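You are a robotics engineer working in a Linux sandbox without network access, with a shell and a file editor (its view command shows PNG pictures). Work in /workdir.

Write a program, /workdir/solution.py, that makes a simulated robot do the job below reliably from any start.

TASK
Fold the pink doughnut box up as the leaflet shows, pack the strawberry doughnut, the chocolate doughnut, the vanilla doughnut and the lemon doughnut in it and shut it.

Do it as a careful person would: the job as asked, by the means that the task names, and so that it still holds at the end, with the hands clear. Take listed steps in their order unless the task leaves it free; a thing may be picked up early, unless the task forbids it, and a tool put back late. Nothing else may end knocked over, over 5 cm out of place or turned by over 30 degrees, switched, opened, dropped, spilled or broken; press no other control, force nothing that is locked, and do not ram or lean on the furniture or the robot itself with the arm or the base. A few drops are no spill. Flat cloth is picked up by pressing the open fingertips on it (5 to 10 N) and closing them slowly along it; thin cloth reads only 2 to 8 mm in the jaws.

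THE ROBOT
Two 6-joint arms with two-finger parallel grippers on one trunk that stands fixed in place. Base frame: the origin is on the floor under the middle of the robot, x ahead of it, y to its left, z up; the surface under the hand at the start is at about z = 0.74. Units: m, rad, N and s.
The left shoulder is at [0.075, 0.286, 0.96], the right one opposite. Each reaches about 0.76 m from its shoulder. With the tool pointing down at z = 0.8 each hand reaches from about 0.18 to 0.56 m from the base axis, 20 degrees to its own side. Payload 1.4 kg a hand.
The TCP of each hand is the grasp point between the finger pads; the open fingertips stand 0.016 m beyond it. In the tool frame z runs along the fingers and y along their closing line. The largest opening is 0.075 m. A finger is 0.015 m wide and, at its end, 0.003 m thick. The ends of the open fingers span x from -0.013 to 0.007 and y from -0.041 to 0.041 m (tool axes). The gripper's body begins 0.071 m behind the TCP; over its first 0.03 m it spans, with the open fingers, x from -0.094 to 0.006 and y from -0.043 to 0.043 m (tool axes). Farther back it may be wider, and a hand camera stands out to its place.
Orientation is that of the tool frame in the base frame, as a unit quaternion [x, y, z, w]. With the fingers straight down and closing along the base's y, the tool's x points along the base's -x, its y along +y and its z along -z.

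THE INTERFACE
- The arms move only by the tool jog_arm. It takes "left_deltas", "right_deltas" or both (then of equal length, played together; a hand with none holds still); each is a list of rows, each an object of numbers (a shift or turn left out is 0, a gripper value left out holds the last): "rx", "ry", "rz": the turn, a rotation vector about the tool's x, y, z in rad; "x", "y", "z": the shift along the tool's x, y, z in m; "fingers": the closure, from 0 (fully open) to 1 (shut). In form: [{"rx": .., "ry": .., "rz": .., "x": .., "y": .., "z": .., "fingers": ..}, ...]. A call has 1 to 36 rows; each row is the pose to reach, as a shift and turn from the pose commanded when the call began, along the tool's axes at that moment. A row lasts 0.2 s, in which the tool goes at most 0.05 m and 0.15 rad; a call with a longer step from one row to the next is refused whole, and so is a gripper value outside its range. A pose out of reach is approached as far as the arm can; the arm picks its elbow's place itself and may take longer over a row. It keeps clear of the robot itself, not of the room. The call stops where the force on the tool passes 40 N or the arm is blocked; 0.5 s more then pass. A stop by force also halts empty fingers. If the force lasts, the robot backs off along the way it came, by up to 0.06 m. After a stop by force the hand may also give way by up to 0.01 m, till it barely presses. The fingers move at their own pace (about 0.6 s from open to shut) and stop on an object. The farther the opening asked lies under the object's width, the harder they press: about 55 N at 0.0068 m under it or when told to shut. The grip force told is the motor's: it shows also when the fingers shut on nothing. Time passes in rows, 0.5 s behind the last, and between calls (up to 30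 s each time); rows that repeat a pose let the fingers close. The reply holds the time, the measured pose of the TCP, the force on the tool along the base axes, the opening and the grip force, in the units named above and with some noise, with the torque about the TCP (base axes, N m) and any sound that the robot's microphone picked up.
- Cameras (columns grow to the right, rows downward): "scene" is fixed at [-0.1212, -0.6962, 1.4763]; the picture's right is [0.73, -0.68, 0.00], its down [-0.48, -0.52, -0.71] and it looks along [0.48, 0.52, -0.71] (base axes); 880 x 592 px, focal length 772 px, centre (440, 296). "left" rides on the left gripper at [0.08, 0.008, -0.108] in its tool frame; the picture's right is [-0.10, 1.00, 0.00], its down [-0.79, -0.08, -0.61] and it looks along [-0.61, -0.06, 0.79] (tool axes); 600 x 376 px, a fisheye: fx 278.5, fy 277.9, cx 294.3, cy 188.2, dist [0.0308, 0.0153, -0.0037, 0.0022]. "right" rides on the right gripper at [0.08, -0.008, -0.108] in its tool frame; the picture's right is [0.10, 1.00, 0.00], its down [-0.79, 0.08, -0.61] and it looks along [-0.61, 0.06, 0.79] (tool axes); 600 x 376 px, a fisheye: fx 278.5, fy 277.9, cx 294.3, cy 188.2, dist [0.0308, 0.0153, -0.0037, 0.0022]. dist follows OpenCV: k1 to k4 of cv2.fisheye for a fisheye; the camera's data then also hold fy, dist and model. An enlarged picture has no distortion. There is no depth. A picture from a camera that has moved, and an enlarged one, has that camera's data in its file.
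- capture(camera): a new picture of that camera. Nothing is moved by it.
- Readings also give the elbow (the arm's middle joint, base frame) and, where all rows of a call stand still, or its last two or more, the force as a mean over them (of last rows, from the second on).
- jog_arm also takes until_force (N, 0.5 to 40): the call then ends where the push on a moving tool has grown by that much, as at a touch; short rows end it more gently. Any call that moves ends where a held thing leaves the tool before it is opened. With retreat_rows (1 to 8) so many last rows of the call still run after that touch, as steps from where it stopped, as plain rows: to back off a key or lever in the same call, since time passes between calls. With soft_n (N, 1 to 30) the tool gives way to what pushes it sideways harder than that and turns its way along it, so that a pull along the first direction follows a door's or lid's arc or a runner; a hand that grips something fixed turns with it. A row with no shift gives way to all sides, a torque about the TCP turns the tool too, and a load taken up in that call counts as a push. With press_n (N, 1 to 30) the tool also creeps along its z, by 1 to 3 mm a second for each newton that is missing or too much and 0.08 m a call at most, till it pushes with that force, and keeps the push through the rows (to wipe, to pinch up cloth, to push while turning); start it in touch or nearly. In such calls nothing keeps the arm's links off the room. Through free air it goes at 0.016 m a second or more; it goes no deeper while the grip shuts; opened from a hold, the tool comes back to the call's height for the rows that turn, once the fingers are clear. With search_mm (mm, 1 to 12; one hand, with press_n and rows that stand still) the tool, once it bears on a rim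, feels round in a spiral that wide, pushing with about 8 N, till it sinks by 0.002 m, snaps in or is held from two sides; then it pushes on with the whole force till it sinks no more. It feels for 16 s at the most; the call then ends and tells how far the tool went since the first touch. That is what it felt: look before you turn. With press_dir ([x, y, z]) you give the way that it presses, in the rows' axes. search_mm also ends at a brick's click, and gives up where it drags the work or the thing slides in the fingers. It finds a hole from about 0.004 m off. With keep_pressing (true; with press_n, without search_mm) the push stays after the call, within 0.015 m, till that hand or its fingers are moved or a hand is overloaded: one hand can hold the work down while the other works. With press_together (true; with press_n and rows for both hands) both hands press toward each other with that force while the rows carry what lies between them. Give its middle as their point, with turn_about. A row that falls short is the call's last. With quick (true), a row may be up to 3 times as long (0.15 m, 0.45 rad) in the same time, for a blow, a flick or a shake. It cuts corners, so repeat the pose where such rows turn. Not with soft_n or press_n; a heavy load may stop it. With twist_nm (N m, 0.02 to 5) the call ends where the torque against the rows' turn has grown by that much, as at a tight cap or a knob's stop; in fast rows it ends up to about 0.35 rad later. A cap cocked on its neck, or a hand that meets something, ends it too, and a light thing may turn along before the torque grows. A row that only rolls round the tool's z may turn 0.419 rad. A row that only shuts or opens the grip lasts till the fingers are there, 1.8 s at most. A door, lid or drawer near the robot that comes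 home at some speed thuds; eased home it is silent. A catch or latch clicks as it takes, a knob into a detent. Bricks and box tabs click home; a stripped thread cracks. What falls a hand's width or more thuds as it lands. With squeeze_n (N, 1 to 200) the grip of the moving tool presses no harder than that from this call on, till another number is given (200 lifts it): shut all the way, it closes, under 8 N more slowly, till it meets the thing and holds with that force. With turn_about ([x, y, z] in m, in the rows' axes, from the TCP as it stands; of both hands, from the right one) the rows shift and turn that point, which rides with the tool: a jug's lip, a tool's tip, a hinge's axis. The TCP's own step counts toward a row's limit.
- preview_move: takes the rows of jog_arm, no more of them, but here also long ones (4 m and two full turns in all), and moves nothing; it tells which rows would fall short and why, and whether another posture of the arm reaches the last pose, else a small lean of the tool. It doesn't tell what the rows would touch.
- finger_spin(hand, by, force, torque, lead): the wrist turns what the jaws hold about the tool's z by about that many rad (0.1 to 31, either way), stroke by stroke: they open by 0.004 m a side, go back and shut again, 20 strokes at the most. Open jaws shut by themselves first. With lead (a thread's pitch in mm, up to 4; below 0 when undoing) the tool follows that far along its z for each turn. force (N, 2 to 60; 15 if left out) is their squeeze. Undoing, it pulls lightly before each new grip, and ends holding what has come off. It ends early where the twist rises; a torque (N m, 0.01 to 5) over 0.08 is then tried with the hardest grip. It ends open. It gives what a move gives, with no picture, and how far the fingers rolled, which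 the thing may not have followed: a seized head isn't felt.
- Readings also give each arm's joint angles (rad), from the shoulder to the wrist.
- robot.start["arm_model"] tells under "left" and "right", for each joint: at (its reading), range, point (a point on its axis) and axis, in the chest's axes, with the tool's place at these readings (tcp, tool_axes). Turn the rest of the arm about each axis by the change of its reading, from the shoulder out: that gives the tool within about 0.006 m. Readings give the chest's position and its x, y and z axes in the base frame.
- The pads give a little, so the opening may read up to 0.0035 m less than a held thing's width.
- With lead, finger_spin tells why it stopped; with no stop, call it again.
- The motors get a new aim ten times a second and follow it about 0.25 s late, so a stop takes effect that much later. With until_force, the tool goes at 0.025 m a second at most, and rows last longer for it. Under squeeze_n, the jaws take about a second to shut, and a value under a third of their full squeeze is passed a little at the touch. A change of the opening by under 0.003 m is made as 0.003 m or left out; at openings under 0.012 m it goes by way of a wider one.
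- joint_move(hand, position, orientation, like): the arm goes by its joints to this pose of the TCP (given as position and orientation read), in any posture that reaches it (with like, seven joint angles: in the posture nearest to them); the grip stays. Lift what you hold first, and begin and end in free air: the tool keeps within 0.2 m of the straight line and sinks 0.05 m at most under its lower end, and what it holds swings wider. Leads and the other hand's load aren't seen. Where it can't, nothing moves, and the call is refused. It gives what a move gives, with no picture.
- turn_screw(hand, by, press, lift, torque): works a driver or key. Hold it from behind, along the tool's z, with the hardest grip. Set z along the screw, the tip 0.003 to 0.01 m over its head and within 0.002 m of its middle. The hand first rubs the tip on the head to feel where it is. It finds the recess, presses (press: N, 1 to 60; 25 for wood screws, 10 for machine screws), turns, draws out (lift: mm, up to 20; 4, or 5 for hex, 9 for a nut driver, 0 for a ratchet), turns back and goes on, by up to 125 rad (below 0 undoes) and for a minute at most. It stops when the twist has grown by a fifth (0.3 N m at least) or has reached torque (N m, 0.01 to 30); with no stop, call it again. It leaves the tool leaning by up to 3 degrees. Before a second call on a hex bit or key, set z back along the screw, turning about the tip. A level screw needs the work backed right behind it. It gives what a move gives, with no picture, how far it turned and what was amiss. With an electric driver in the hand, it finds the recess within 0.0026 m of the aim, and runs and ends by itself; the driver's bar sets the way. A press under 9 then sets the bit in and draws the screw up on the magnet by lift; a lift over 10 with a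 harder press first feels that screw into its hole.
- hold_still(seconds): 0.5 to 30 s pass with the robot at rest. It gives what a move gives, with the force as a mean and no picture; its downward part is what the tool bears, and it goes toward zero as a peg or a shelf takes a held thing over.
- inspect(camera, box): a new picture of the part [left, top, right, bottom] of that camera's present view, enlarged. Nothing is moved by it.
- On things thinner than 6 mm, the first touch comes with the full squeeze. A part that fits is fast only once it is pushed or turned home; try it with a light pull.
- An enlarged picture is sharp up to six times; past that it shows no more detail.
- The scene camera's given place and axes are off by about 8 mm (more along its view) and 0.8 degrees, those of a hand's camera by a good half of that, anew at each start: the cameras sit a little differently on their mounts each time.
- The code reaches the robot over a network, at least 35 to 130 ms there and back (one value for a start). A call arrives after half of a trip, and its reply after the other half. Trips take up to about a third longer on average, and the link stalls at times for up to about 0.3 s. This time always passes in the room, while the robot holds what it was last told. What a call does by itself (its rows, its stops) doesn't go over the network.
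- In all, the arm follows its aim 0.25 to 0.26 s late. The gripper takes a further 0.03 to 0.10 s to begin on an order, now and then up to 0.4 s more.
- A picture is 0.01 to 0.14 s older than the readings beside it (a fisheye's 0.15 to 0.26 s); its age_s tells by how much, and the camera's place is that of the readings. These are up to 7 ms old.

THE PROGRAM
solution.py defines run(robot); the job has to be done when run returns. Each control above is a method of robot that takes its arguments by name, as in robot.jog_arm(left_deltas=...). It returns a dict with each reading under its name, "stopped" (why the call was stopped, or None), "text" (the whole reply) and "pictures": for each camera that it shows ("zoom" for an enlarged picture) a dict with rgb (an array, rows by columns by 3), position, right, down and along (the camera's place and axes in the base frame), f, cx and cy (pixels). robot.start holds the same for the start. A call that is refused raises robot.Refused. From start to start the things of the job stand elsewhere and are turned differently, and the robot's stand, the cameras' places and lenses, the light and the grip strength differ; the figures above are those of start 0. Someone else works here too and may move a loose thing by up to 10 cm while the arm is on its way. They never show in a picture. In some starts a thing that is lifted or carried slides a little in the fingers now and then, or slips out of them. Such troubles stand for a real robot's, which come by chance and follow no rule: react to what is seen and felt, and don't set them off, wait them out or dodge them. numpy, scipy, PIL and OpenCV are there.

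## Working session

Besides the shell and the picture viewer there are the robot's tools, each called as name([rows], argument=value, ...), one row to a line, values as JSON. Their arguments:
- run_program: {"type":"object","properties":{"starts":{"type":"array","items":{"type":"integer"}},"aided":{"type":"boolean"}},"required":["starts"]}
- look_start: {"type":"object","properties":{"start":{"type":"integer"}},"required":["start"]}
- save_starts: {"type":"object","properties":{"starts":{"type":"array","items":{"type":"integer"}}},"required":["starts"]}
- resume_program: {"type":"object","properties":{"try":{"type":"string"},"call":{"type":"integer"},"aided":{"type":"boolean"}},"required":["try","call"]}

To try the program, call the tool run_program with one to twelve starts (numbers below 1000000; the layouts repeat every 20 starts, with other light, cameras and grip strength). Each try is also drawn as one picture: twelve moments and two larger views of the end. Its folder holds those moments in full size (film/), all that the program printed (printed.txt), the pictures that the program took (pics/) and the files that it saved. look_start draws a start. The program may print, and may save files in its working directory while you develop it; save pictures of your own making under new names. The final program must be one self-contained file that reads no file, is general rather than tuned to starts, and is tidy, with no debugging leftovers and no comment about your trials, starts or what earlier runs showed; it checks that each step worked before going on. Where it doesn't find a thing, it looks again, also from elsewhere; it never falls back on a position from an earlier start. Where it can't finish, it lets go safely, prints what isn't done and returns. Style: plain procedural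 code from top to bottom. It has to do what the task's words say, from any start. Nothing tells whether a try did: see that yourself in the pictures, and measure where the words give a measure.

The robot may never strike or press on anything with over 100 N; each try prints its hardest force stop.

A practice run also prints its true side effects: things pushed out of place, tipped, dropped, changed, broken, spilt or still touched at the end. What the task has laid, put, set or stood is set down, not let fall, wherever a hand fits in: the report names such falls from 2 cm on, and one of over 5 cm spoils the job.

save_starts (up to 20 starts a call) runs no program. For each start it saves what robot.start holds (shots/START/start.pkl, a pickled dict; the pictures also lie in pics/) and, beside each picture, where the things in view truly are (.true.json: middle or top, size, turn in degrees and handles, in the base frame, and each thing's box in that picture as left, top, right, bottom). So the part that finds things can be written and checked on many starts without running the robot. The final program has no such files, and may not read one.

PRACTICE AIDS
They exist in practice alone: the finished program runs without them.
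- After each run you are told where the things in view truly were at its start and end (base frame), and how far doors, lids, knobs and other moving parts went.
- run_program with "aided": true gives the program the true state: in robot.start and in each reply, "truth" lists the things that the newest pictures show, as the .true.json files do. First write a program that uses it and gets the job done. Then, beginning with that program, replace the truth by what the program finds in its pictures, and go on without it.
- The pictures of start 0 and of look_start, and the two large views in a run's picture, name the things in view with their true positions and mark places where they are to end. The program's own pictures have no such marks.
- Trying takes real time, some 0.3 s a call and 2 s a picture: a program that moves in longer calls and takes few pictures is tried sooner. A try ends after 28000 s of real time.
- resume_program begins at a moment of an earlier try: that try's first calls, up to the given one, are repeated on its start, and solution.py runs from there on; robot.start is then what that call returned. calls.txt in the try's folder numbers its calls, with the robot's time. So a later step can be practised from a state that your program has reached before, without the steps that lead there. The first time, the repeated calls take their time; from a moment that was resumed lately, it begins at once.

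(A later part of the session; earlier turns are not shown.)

View /workdir/m.png

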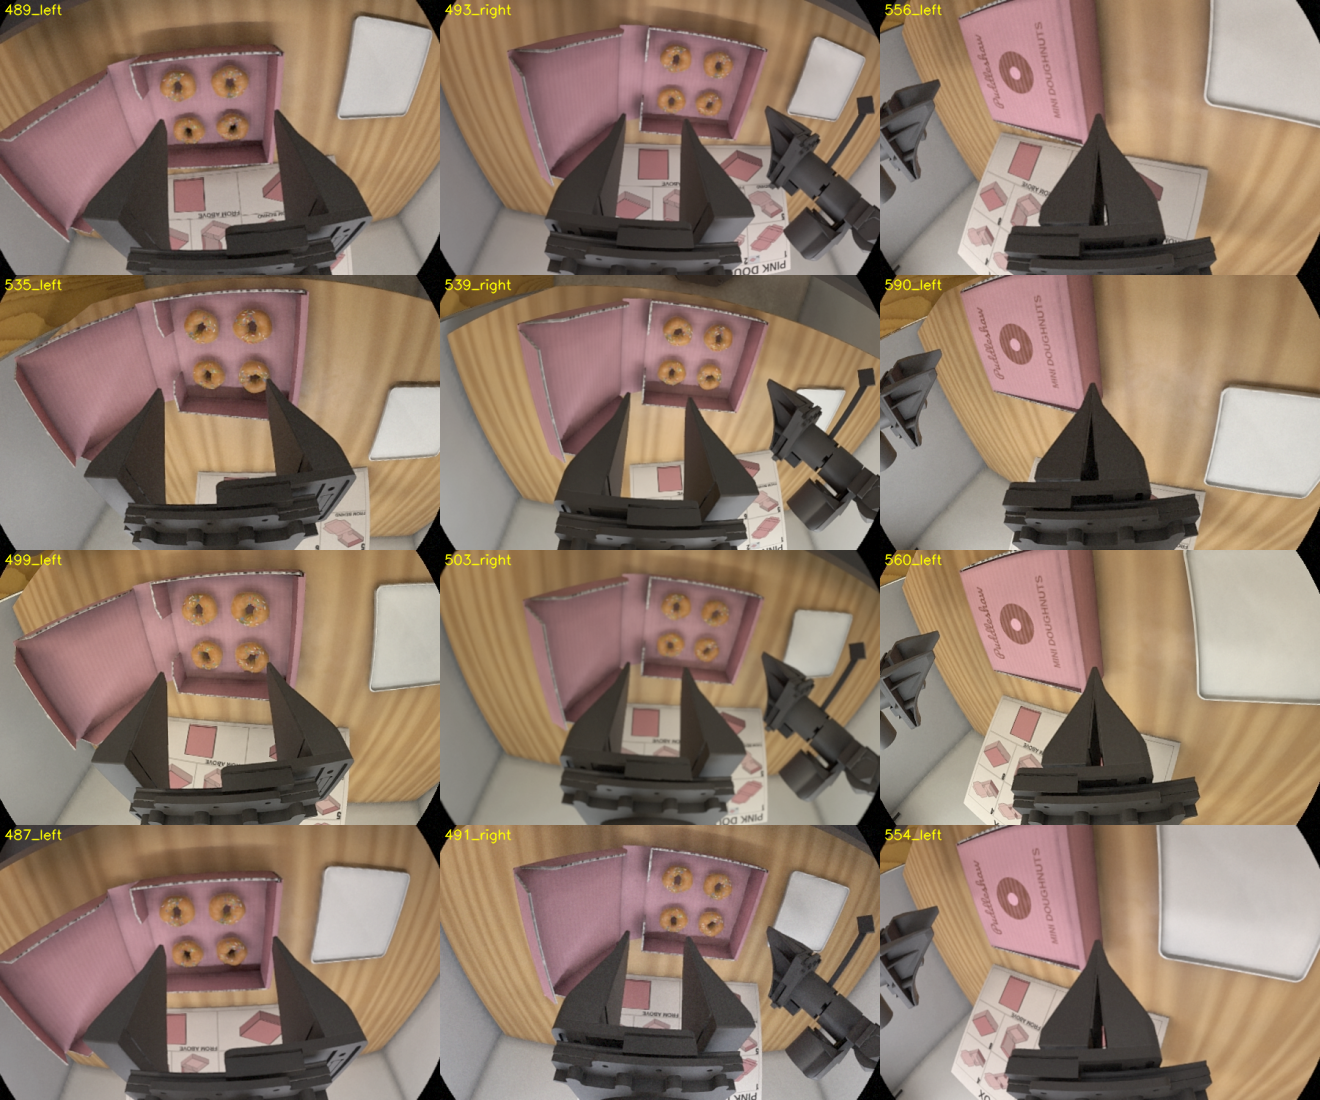

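```bash
cd /workdir && cat src/k_shut.py | grep -v "#dev" ; for s in 131 138 136; do echo == $s; tail -14 runs/105_start$s/calls.txt | cut -c1-150; ls runs/105_start$s/pics | grep png | tail -5; done; ls runs/105_start131/film
```

```text
# ---------------------------------------------------------------- shutting the lid

# The angles of the back wall and of the lid while a fingertip brings the lid down, and on till its flap nearly lands.
LID_CLOSING = np.array([(48, 28), (65, 36), (82, 43), (91, 50), (92, 56), (91, 61)], float)
LID_HOVER = np.array([(87, 64), (88, 68), (88, 71), (88, 73), (88, 73)], float)
# The right hand's opening with its rear finger clear of the back wall, and with that finger as a stop for the box.
LID_JAWS, STOP_JAWS = 0.071, 0.059
# The left fingertips' y and z in mm on their way from the table up to the flap.
TO_FLAP = np.array([(104, 0), (112, 8), (122, 30), (122, 52), (117, 62)], float)


def on_lid(S, back, lid, width=LID_JAWS):
    """The right hand's foremost fingertip on the lid's outer face; the other one hangs behind the back wall."""
    F = panel_frames({"back": np.radians(back), "lid": np.radians(lid)})["lid"]
    point = apply(F, PANELS["lid"]["point"] + (0, -0.055, -CARD))
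    fingers = leaning(np.interp(back + lid, (100, 165), (45, 32)), (-0.15, -1))
    return shifted(box_frame(S) @ tool_pose(point, fingers, (-1, 0.15, 0), (0, width / 2, TIP)), S["slip"])


def foremost_tip(S, T):
    return apply(T, (0, S["width"]["right"] / 2, TIP))


def lead_lid(S, stations, most, width=LID_JAWS):
    return lead(S, "right", [on_lid(S, *station, width) for station in stations], width, most)


def at_front(S, y, z, lean=27):
    """The shut left hand before the front wall (in mm)."""
    fingers = leaning(np.interp(z, (30, 55), (38, lean)), (0, 1))
    return box_frame(S) @ tool_pose((0, y / 1000, z / 1000), fingers, (-1, 0, 0))


def press_lid(S, back, lid, *forces):
    """Press on the lid with these forces; tells how high the pressing fingertip then is."""
    follow(S, "right", [on_lid(S, back, lid)] * len(forces), LID_JAWS, [-force * UP for force in forces])
    return foremost_tip(S, true_tool(S, "right"))[2] - TABLE


def front_picture(S):
    """A picture from before the box; the dark parts of its upper middle are shadows."""
    return {**take(S, "left"), "free of robot": np.s_[:135, 190:500]}


def lower_lid(S):
    """With the left hand as a stop for the box, push the back wall up and the lid most of the way down."""
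    if not (travel(S, "left", at_front(S, 116, 75), 0.0) and view_lid(S, "back")):
        return False
    box_may_have_moved(S, 0.003)
    if not look(S, "left", picture=front_picture(S)):
        return False
    S["slip"] = np.zeros(3)
    first = on_lid(S, degrees_of(S, "back") - 12, degrees_of(S, "lid") - 5)
    if not (hold_down(S, "left", at_front(S, *TO_FLAP[0]), 0.0, 15)
            and travel(S, "right", shifted(first, -0.09 * box_frame(S)[:3, 1]), LID_JAWS, height=lid_top(S))
            and glide(S, "right", first, rest=0) and lead_lid(S, halved(LID_CLOSING), 6)):
        return False
    short = np.linalg.norm(tip_of(on_lid(S, *LID_CLOSING[-1])) - tip_of(true_tool(S, "right")))
    if short > 0.016:
        print("The lid doesn't come down.")
        return False
    S["x"][BOX_AT:BOX_AT + 2] += 0.006 * box_frame(S)[:2, 1]
    return follow(S, "left", [at_front(S, *station) for station in TO_FLAP], rest=2)


def see_lid(S, back, lid):
    """Measure the held lid, which stands at about these angles, and how far the fingertip has slipped on it."""
    for name, degrees, doubt in (("back", back, 2), ("lid", lid, 4), ("flap", degrees_of(S, "flap"), 3)):
        expect_crease(S, name, degrees, doubt)
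    box_may_have_moved(S, 0.004)
    seen = look(S, "left", "lid", picture=front_picture(S))
    meant = on_lid(S, degrees_of(S, "back"), degrees_of(S, "lid"), S["width"]["right"])
    most = np.array([0.015, 0.015, 0.007])
    S["slip"] = np.clip(S["slip"] + foremost_tip(S, true_tool(S, "right")) - foremost_tip(S, meant), -most, most)
    return seen and lid_direction(S) > 130


def tuck_flap(S, depth):
    """Push the flap's edge in over the front wall, the left fingertips going to this y in mm, and let it slide off them
    into the box under the right hand's push; tells if it went in."""
    if not (see_lid(S, 84, 63) and lead_lid(S, LID_HOVER, 7) and see_lid(S, *LID_HOVER[-1])
            and lead_lid(S, LID_HOVER[-2:], 7, STOP_JAWS) and see_lid(S, *LID_HOVER[-1])):
        return False
    glide(S, "left", at_front(S, 108, 60, 34), rest=1)
    lead(S, "left", [at_front(S, y, 59, 34) for y in np.r_[np.linspace(100, depth, 6), depth]], 0.0, most=6)
    down, out = np.clip((np.arange(1, 19) - np.c_[[0, 6]]) / np.c_[[6, 12]], 0, 1)
    ways = {"right": [on_lid(S, 88, 73 + 15 * share, STOP_JAWS) for share in down],
            "left": [at_front(S, depth + share * (90 - depth), 59, 34) for share in out]}
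    pushes = {"right": S["push"]["right"] - np.outer(7 * down, UP), "left": np.outer(1 - out, S["push"]["left"])}
    play(S, {hand: aims_for(S, hand, ways[hand], pushes[hand]) for hand in HANDS})
    follow(S, "left", [at_front(S, *station) for station in ((102, 62), (117, 62))], rest=2)
    sank = press_lid(S, 89, 91, 9, 11, 11) < 0.0525
    if not sank:
        lead_lid(S, LID_HOVER[::-1], 3)
    return sank


def free_lid_direction(S):
    """Look in which direction the lid points while no hand touches it; 0 if it isn't seen."""
    for y, z in ((150, 110), (170, 150)):
        travel(S, "left", at_front(S, y, z), 0.0, height=0.08)
        box_may_have_moved(S, 0.006)
        guesses, picture = [], front_picture(S)
        for back, lid in ((88, 92), (86, 82), (80, 65), (65, 58), (52, 52), (45, 35)):
            expect_crease(S, "back", back, 3 if back > 80 else 8)
            expect_crease(S, "lid", lid, 8)
            guesses.append((S["x"].copy(), S["P"].copy()))
        seen = share_found(best_fit(S, "left", picture, guesses)) > 0.55
        if seen:
            return lid_direction(S)
    return 0


def press_home(S, force):
    """Press the tucked lid down near its front edge; tells whether it then lies level."""
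    T = at_front(S, 55, 51)
    if travel(S, "left", at_front(S, 55, 80), 0.0, height=0.08) and glide(S, "left", T, speed=0.03, rest=0):
        follow(S, "left", [T] * 3, pushes=[-share * force * UP for share in (0.4, 0.7, 1.0)], rest=2)
    withdraw(S, "left", distance=0.04)
    return free_lid_direction(S) > 177


def shut_lid(S):
    """Shut the lid with its wings and flap inside the box."""
    for _ in range(3):
        if lower_lid(S) and any(tuck_flap(S, depth) for depth in (65, 58, 52)):
            press_lid(S, 92, 90, 13, 16, 16)
            wait(S, CREASE_TIME)
        withdraw(S, "right", distance=0.09)
        wait(S, 3)
        if free_lid_direction(S) > 170:
            return any(press_home(S, force) for force in (3, 6, 9))
    return False
== 131
492 937.8 s jog_arm
493 939.6 s jog_arm
494 941.4 s jog_arm
495 941.4 s capture
496 945.2 s jog_arm
497 946.8 s jog_arm
498 948.4 s jog_arm
499 950.1 s jog_arm
500 951.9 s jog_arm
501 952.0 s capture
502 955.5 s jog_arm
503 958.1 s jog_arm
504 959.8 s jog_arm
505 962.2 s jog_arm
519_left.png
537_left.png
543_left.png
550_left.png
556_left.png
== 138
491 944.3 s jog_arm
492 946.1 s jog_arm
493 947.9 s jog_arm
494 948.0 s capture
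495 951.5 s jog_arm
496 953.3 s jog_arm
497 954.9 s jog_arm
498 956.7 s jog_arm
499 958.5 s jog_arm
500 958.5 s capture
501 962.0 s jog_arm
502 964.6 s jog_arm
503 966.4 s jog_arm
504 968.8 s jog_arm
518_left.png
535_left.png
541_left.png
548_left.png
554_left.png
== 136
495 981.5 s jog_arm
496 983.3 s jog_arm
497 985.1 s jog_arm
498 985.3 s capture
499 988.8 s jog_arm
500 990.7 s jog_arm
501 992.3 s jog_arm
502 994.2 s jog_arm
503 996.1 s jog_arm
504 996.2 s capture
505 999.8 s jog_arm
506 1002.4 s jog_arm
507 1004.3 s jog_arm
508 1006.8 s jog_arm
527_left.png
530_left.png
547_left.png
553_left.png
560_left.png
00_0s.png
01_38s.png
02_73s.png
03_111s.png
04_159s.png
05_229s.png
06_295s.png
07_415s.png
08_574s.png
09_722s.png
10_849s.png
11_962s.png
```

View /workdir/runs/105_start131/film.png

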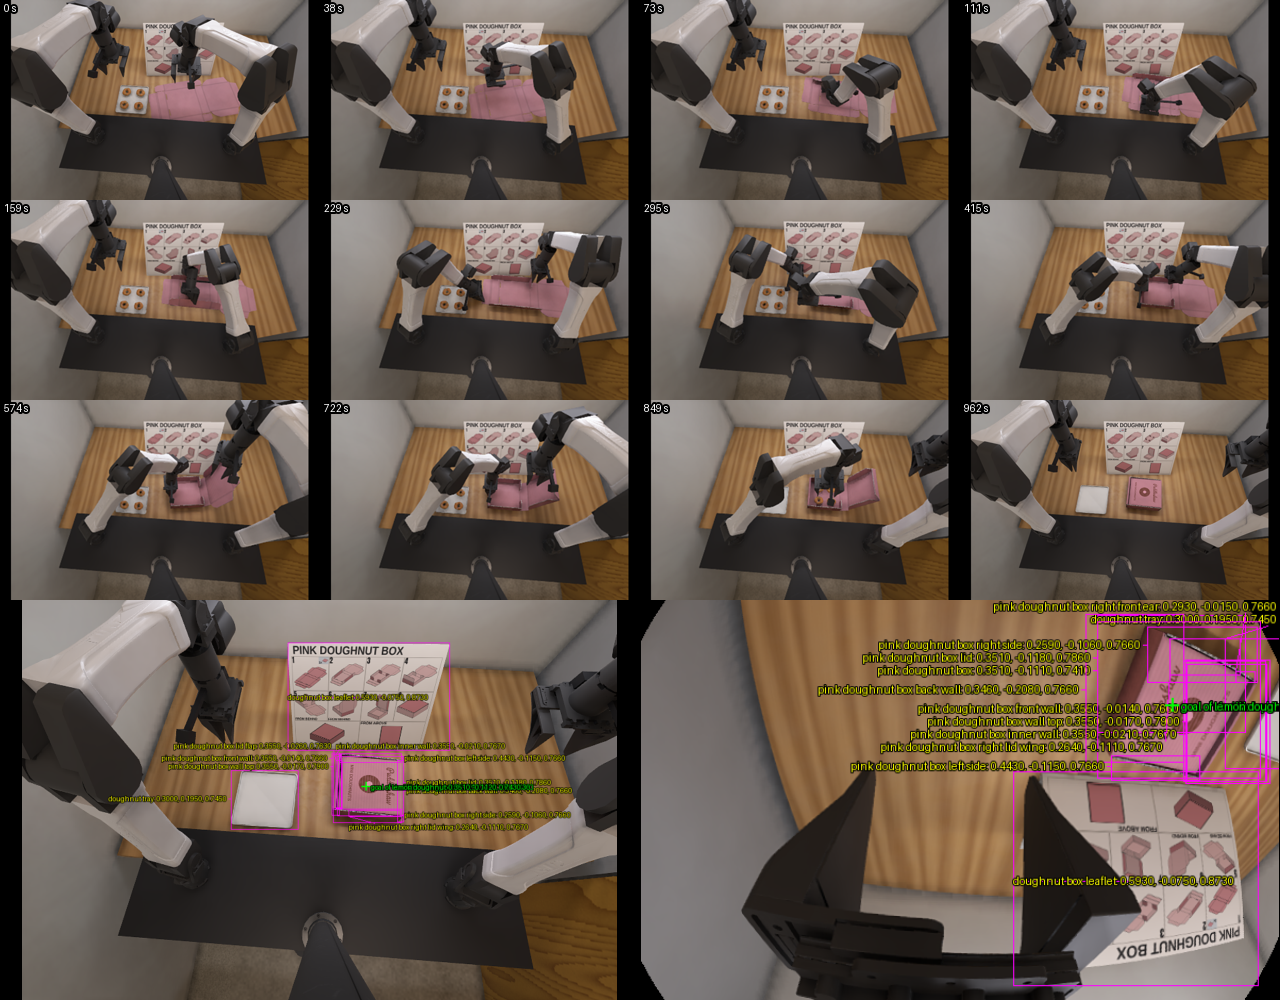

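View /workdir/runs/105_start138/film.png

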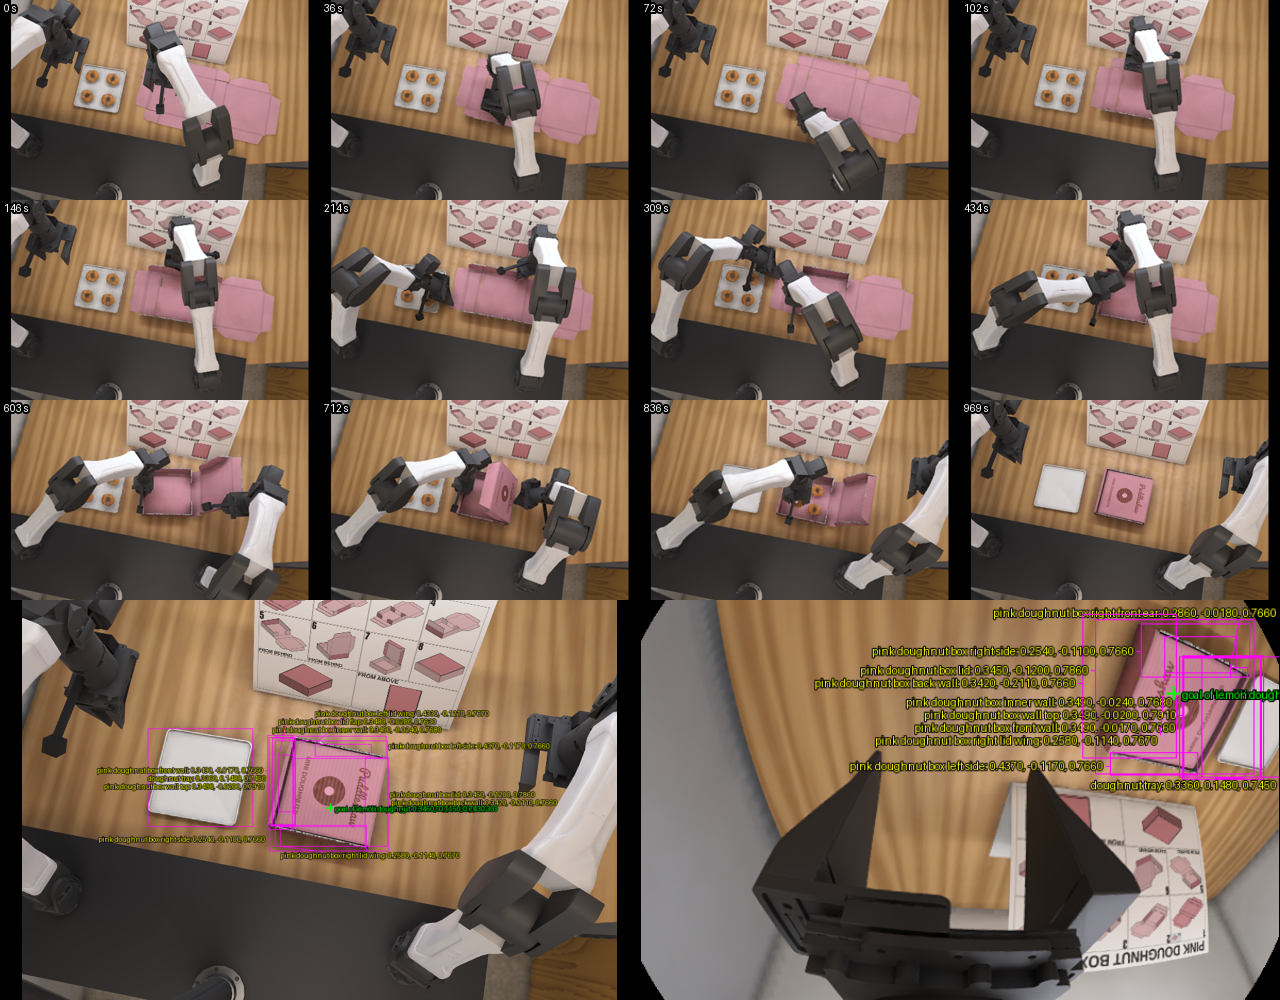

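```bash
cd /workdir && python3 - <<'EOF'
from PIL import Image, ImageDraw
import glob
rows=[]
for s in (131,138,136):
    d=f'runs/105_start{s}'
    last=sorted(glob.glob(d+'/pics/*_left.png'))[-1]
    a=Image.open(last).convert('RGB').crop((60,0,380,230)).resize((640,460),Image.LANCZOS)
    f=Image.open(sorted(glob.glob(d+'/film/*.png'))[-1]).convert('RGB')
    import numpy as np
    A=np.array(f).astype(int)
    m=(A[...,0]-A[...,1]>35)&(A[...,2]-A[...,1]>3)
    import cv2
    n,l,st,c=cv2.connectedComponentsWithStats(cv2.morphologyEx(m.astype('uint8'),cv2.MORPH_CLOSE,np.ones((5,5))))
    k=1+np.argmax(st[1:,4]); x,y=c[k]; r=0.8*max(st[k,2],st[k,3])
    b=f.crop((int(x-r*1.39),int(y-r),int(x+r*1.39),int(y+r))).resize((640,460),Image.LANCZOS)
    ImageDraw.Draw(a).text((5,5),str(s),fill='yellow')
    rows.append((a,b))
M=Image.new('RGB',(1280,460*3))
for i,(a,b) in enumerate(rows): M.paste(a,(0,460*i)); M.paste(b,(640,460*i))
M.save('m.png')
EOF
cmp solution.py final_104.py && echo same
```

```text
same
```

View /workdir/m.png

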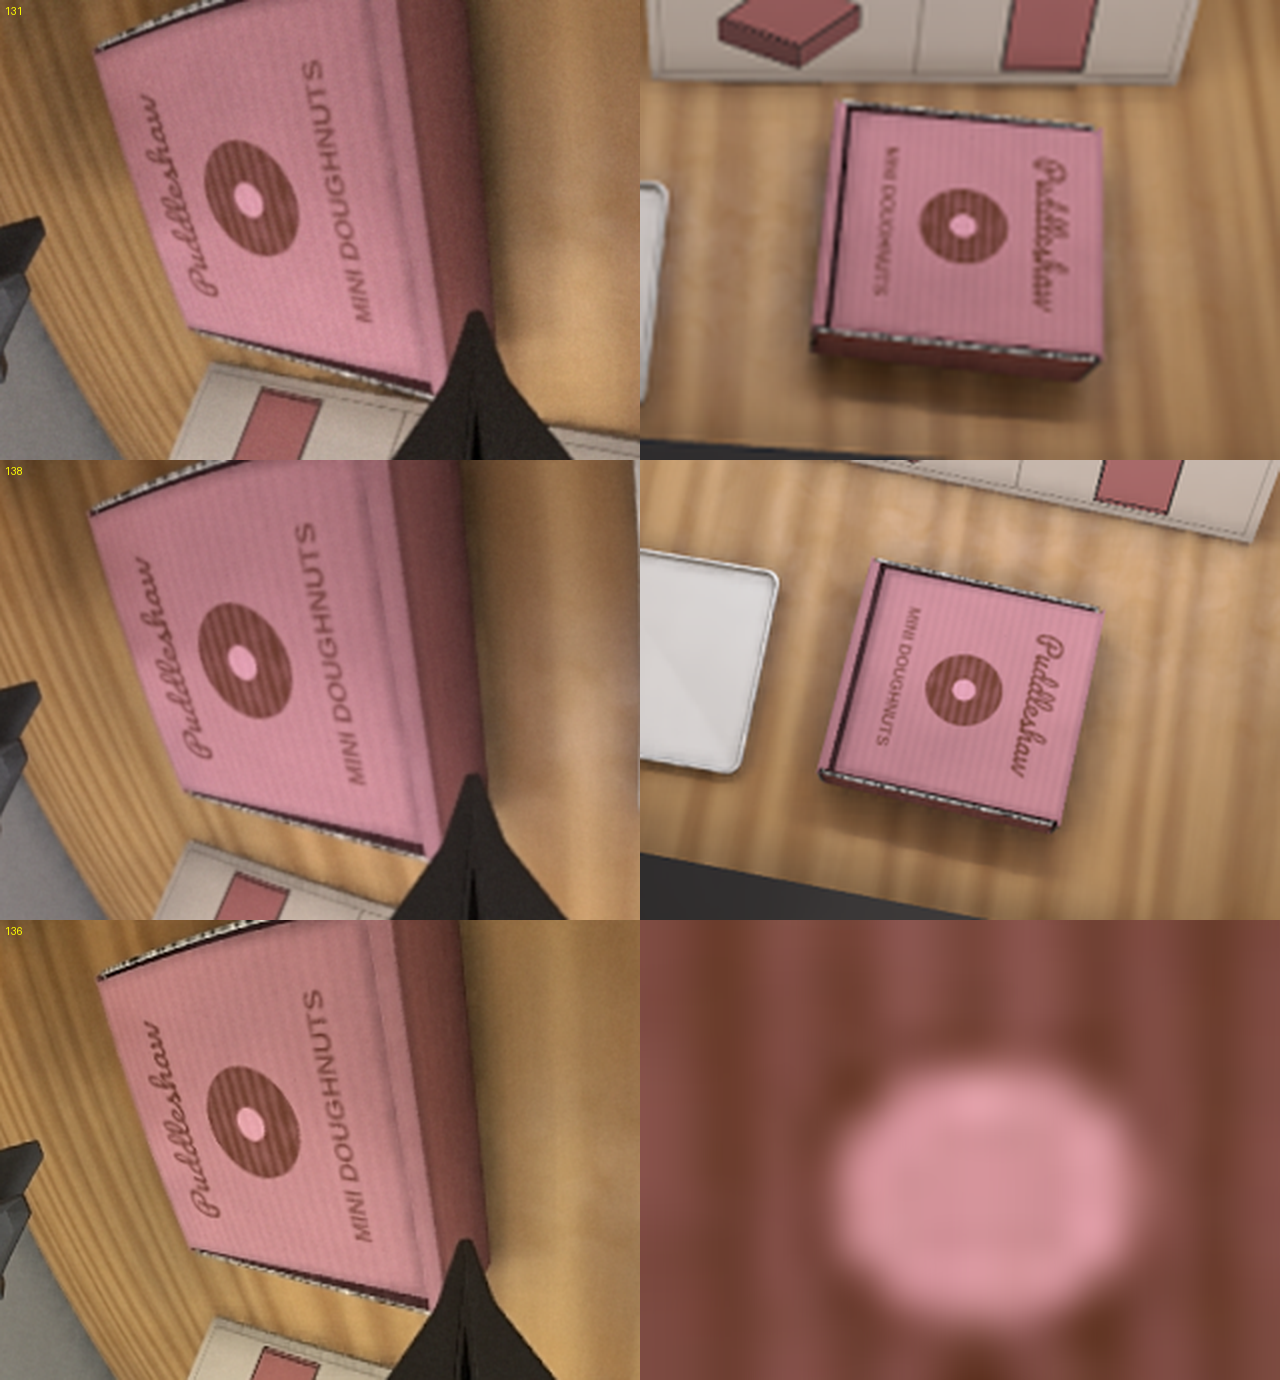

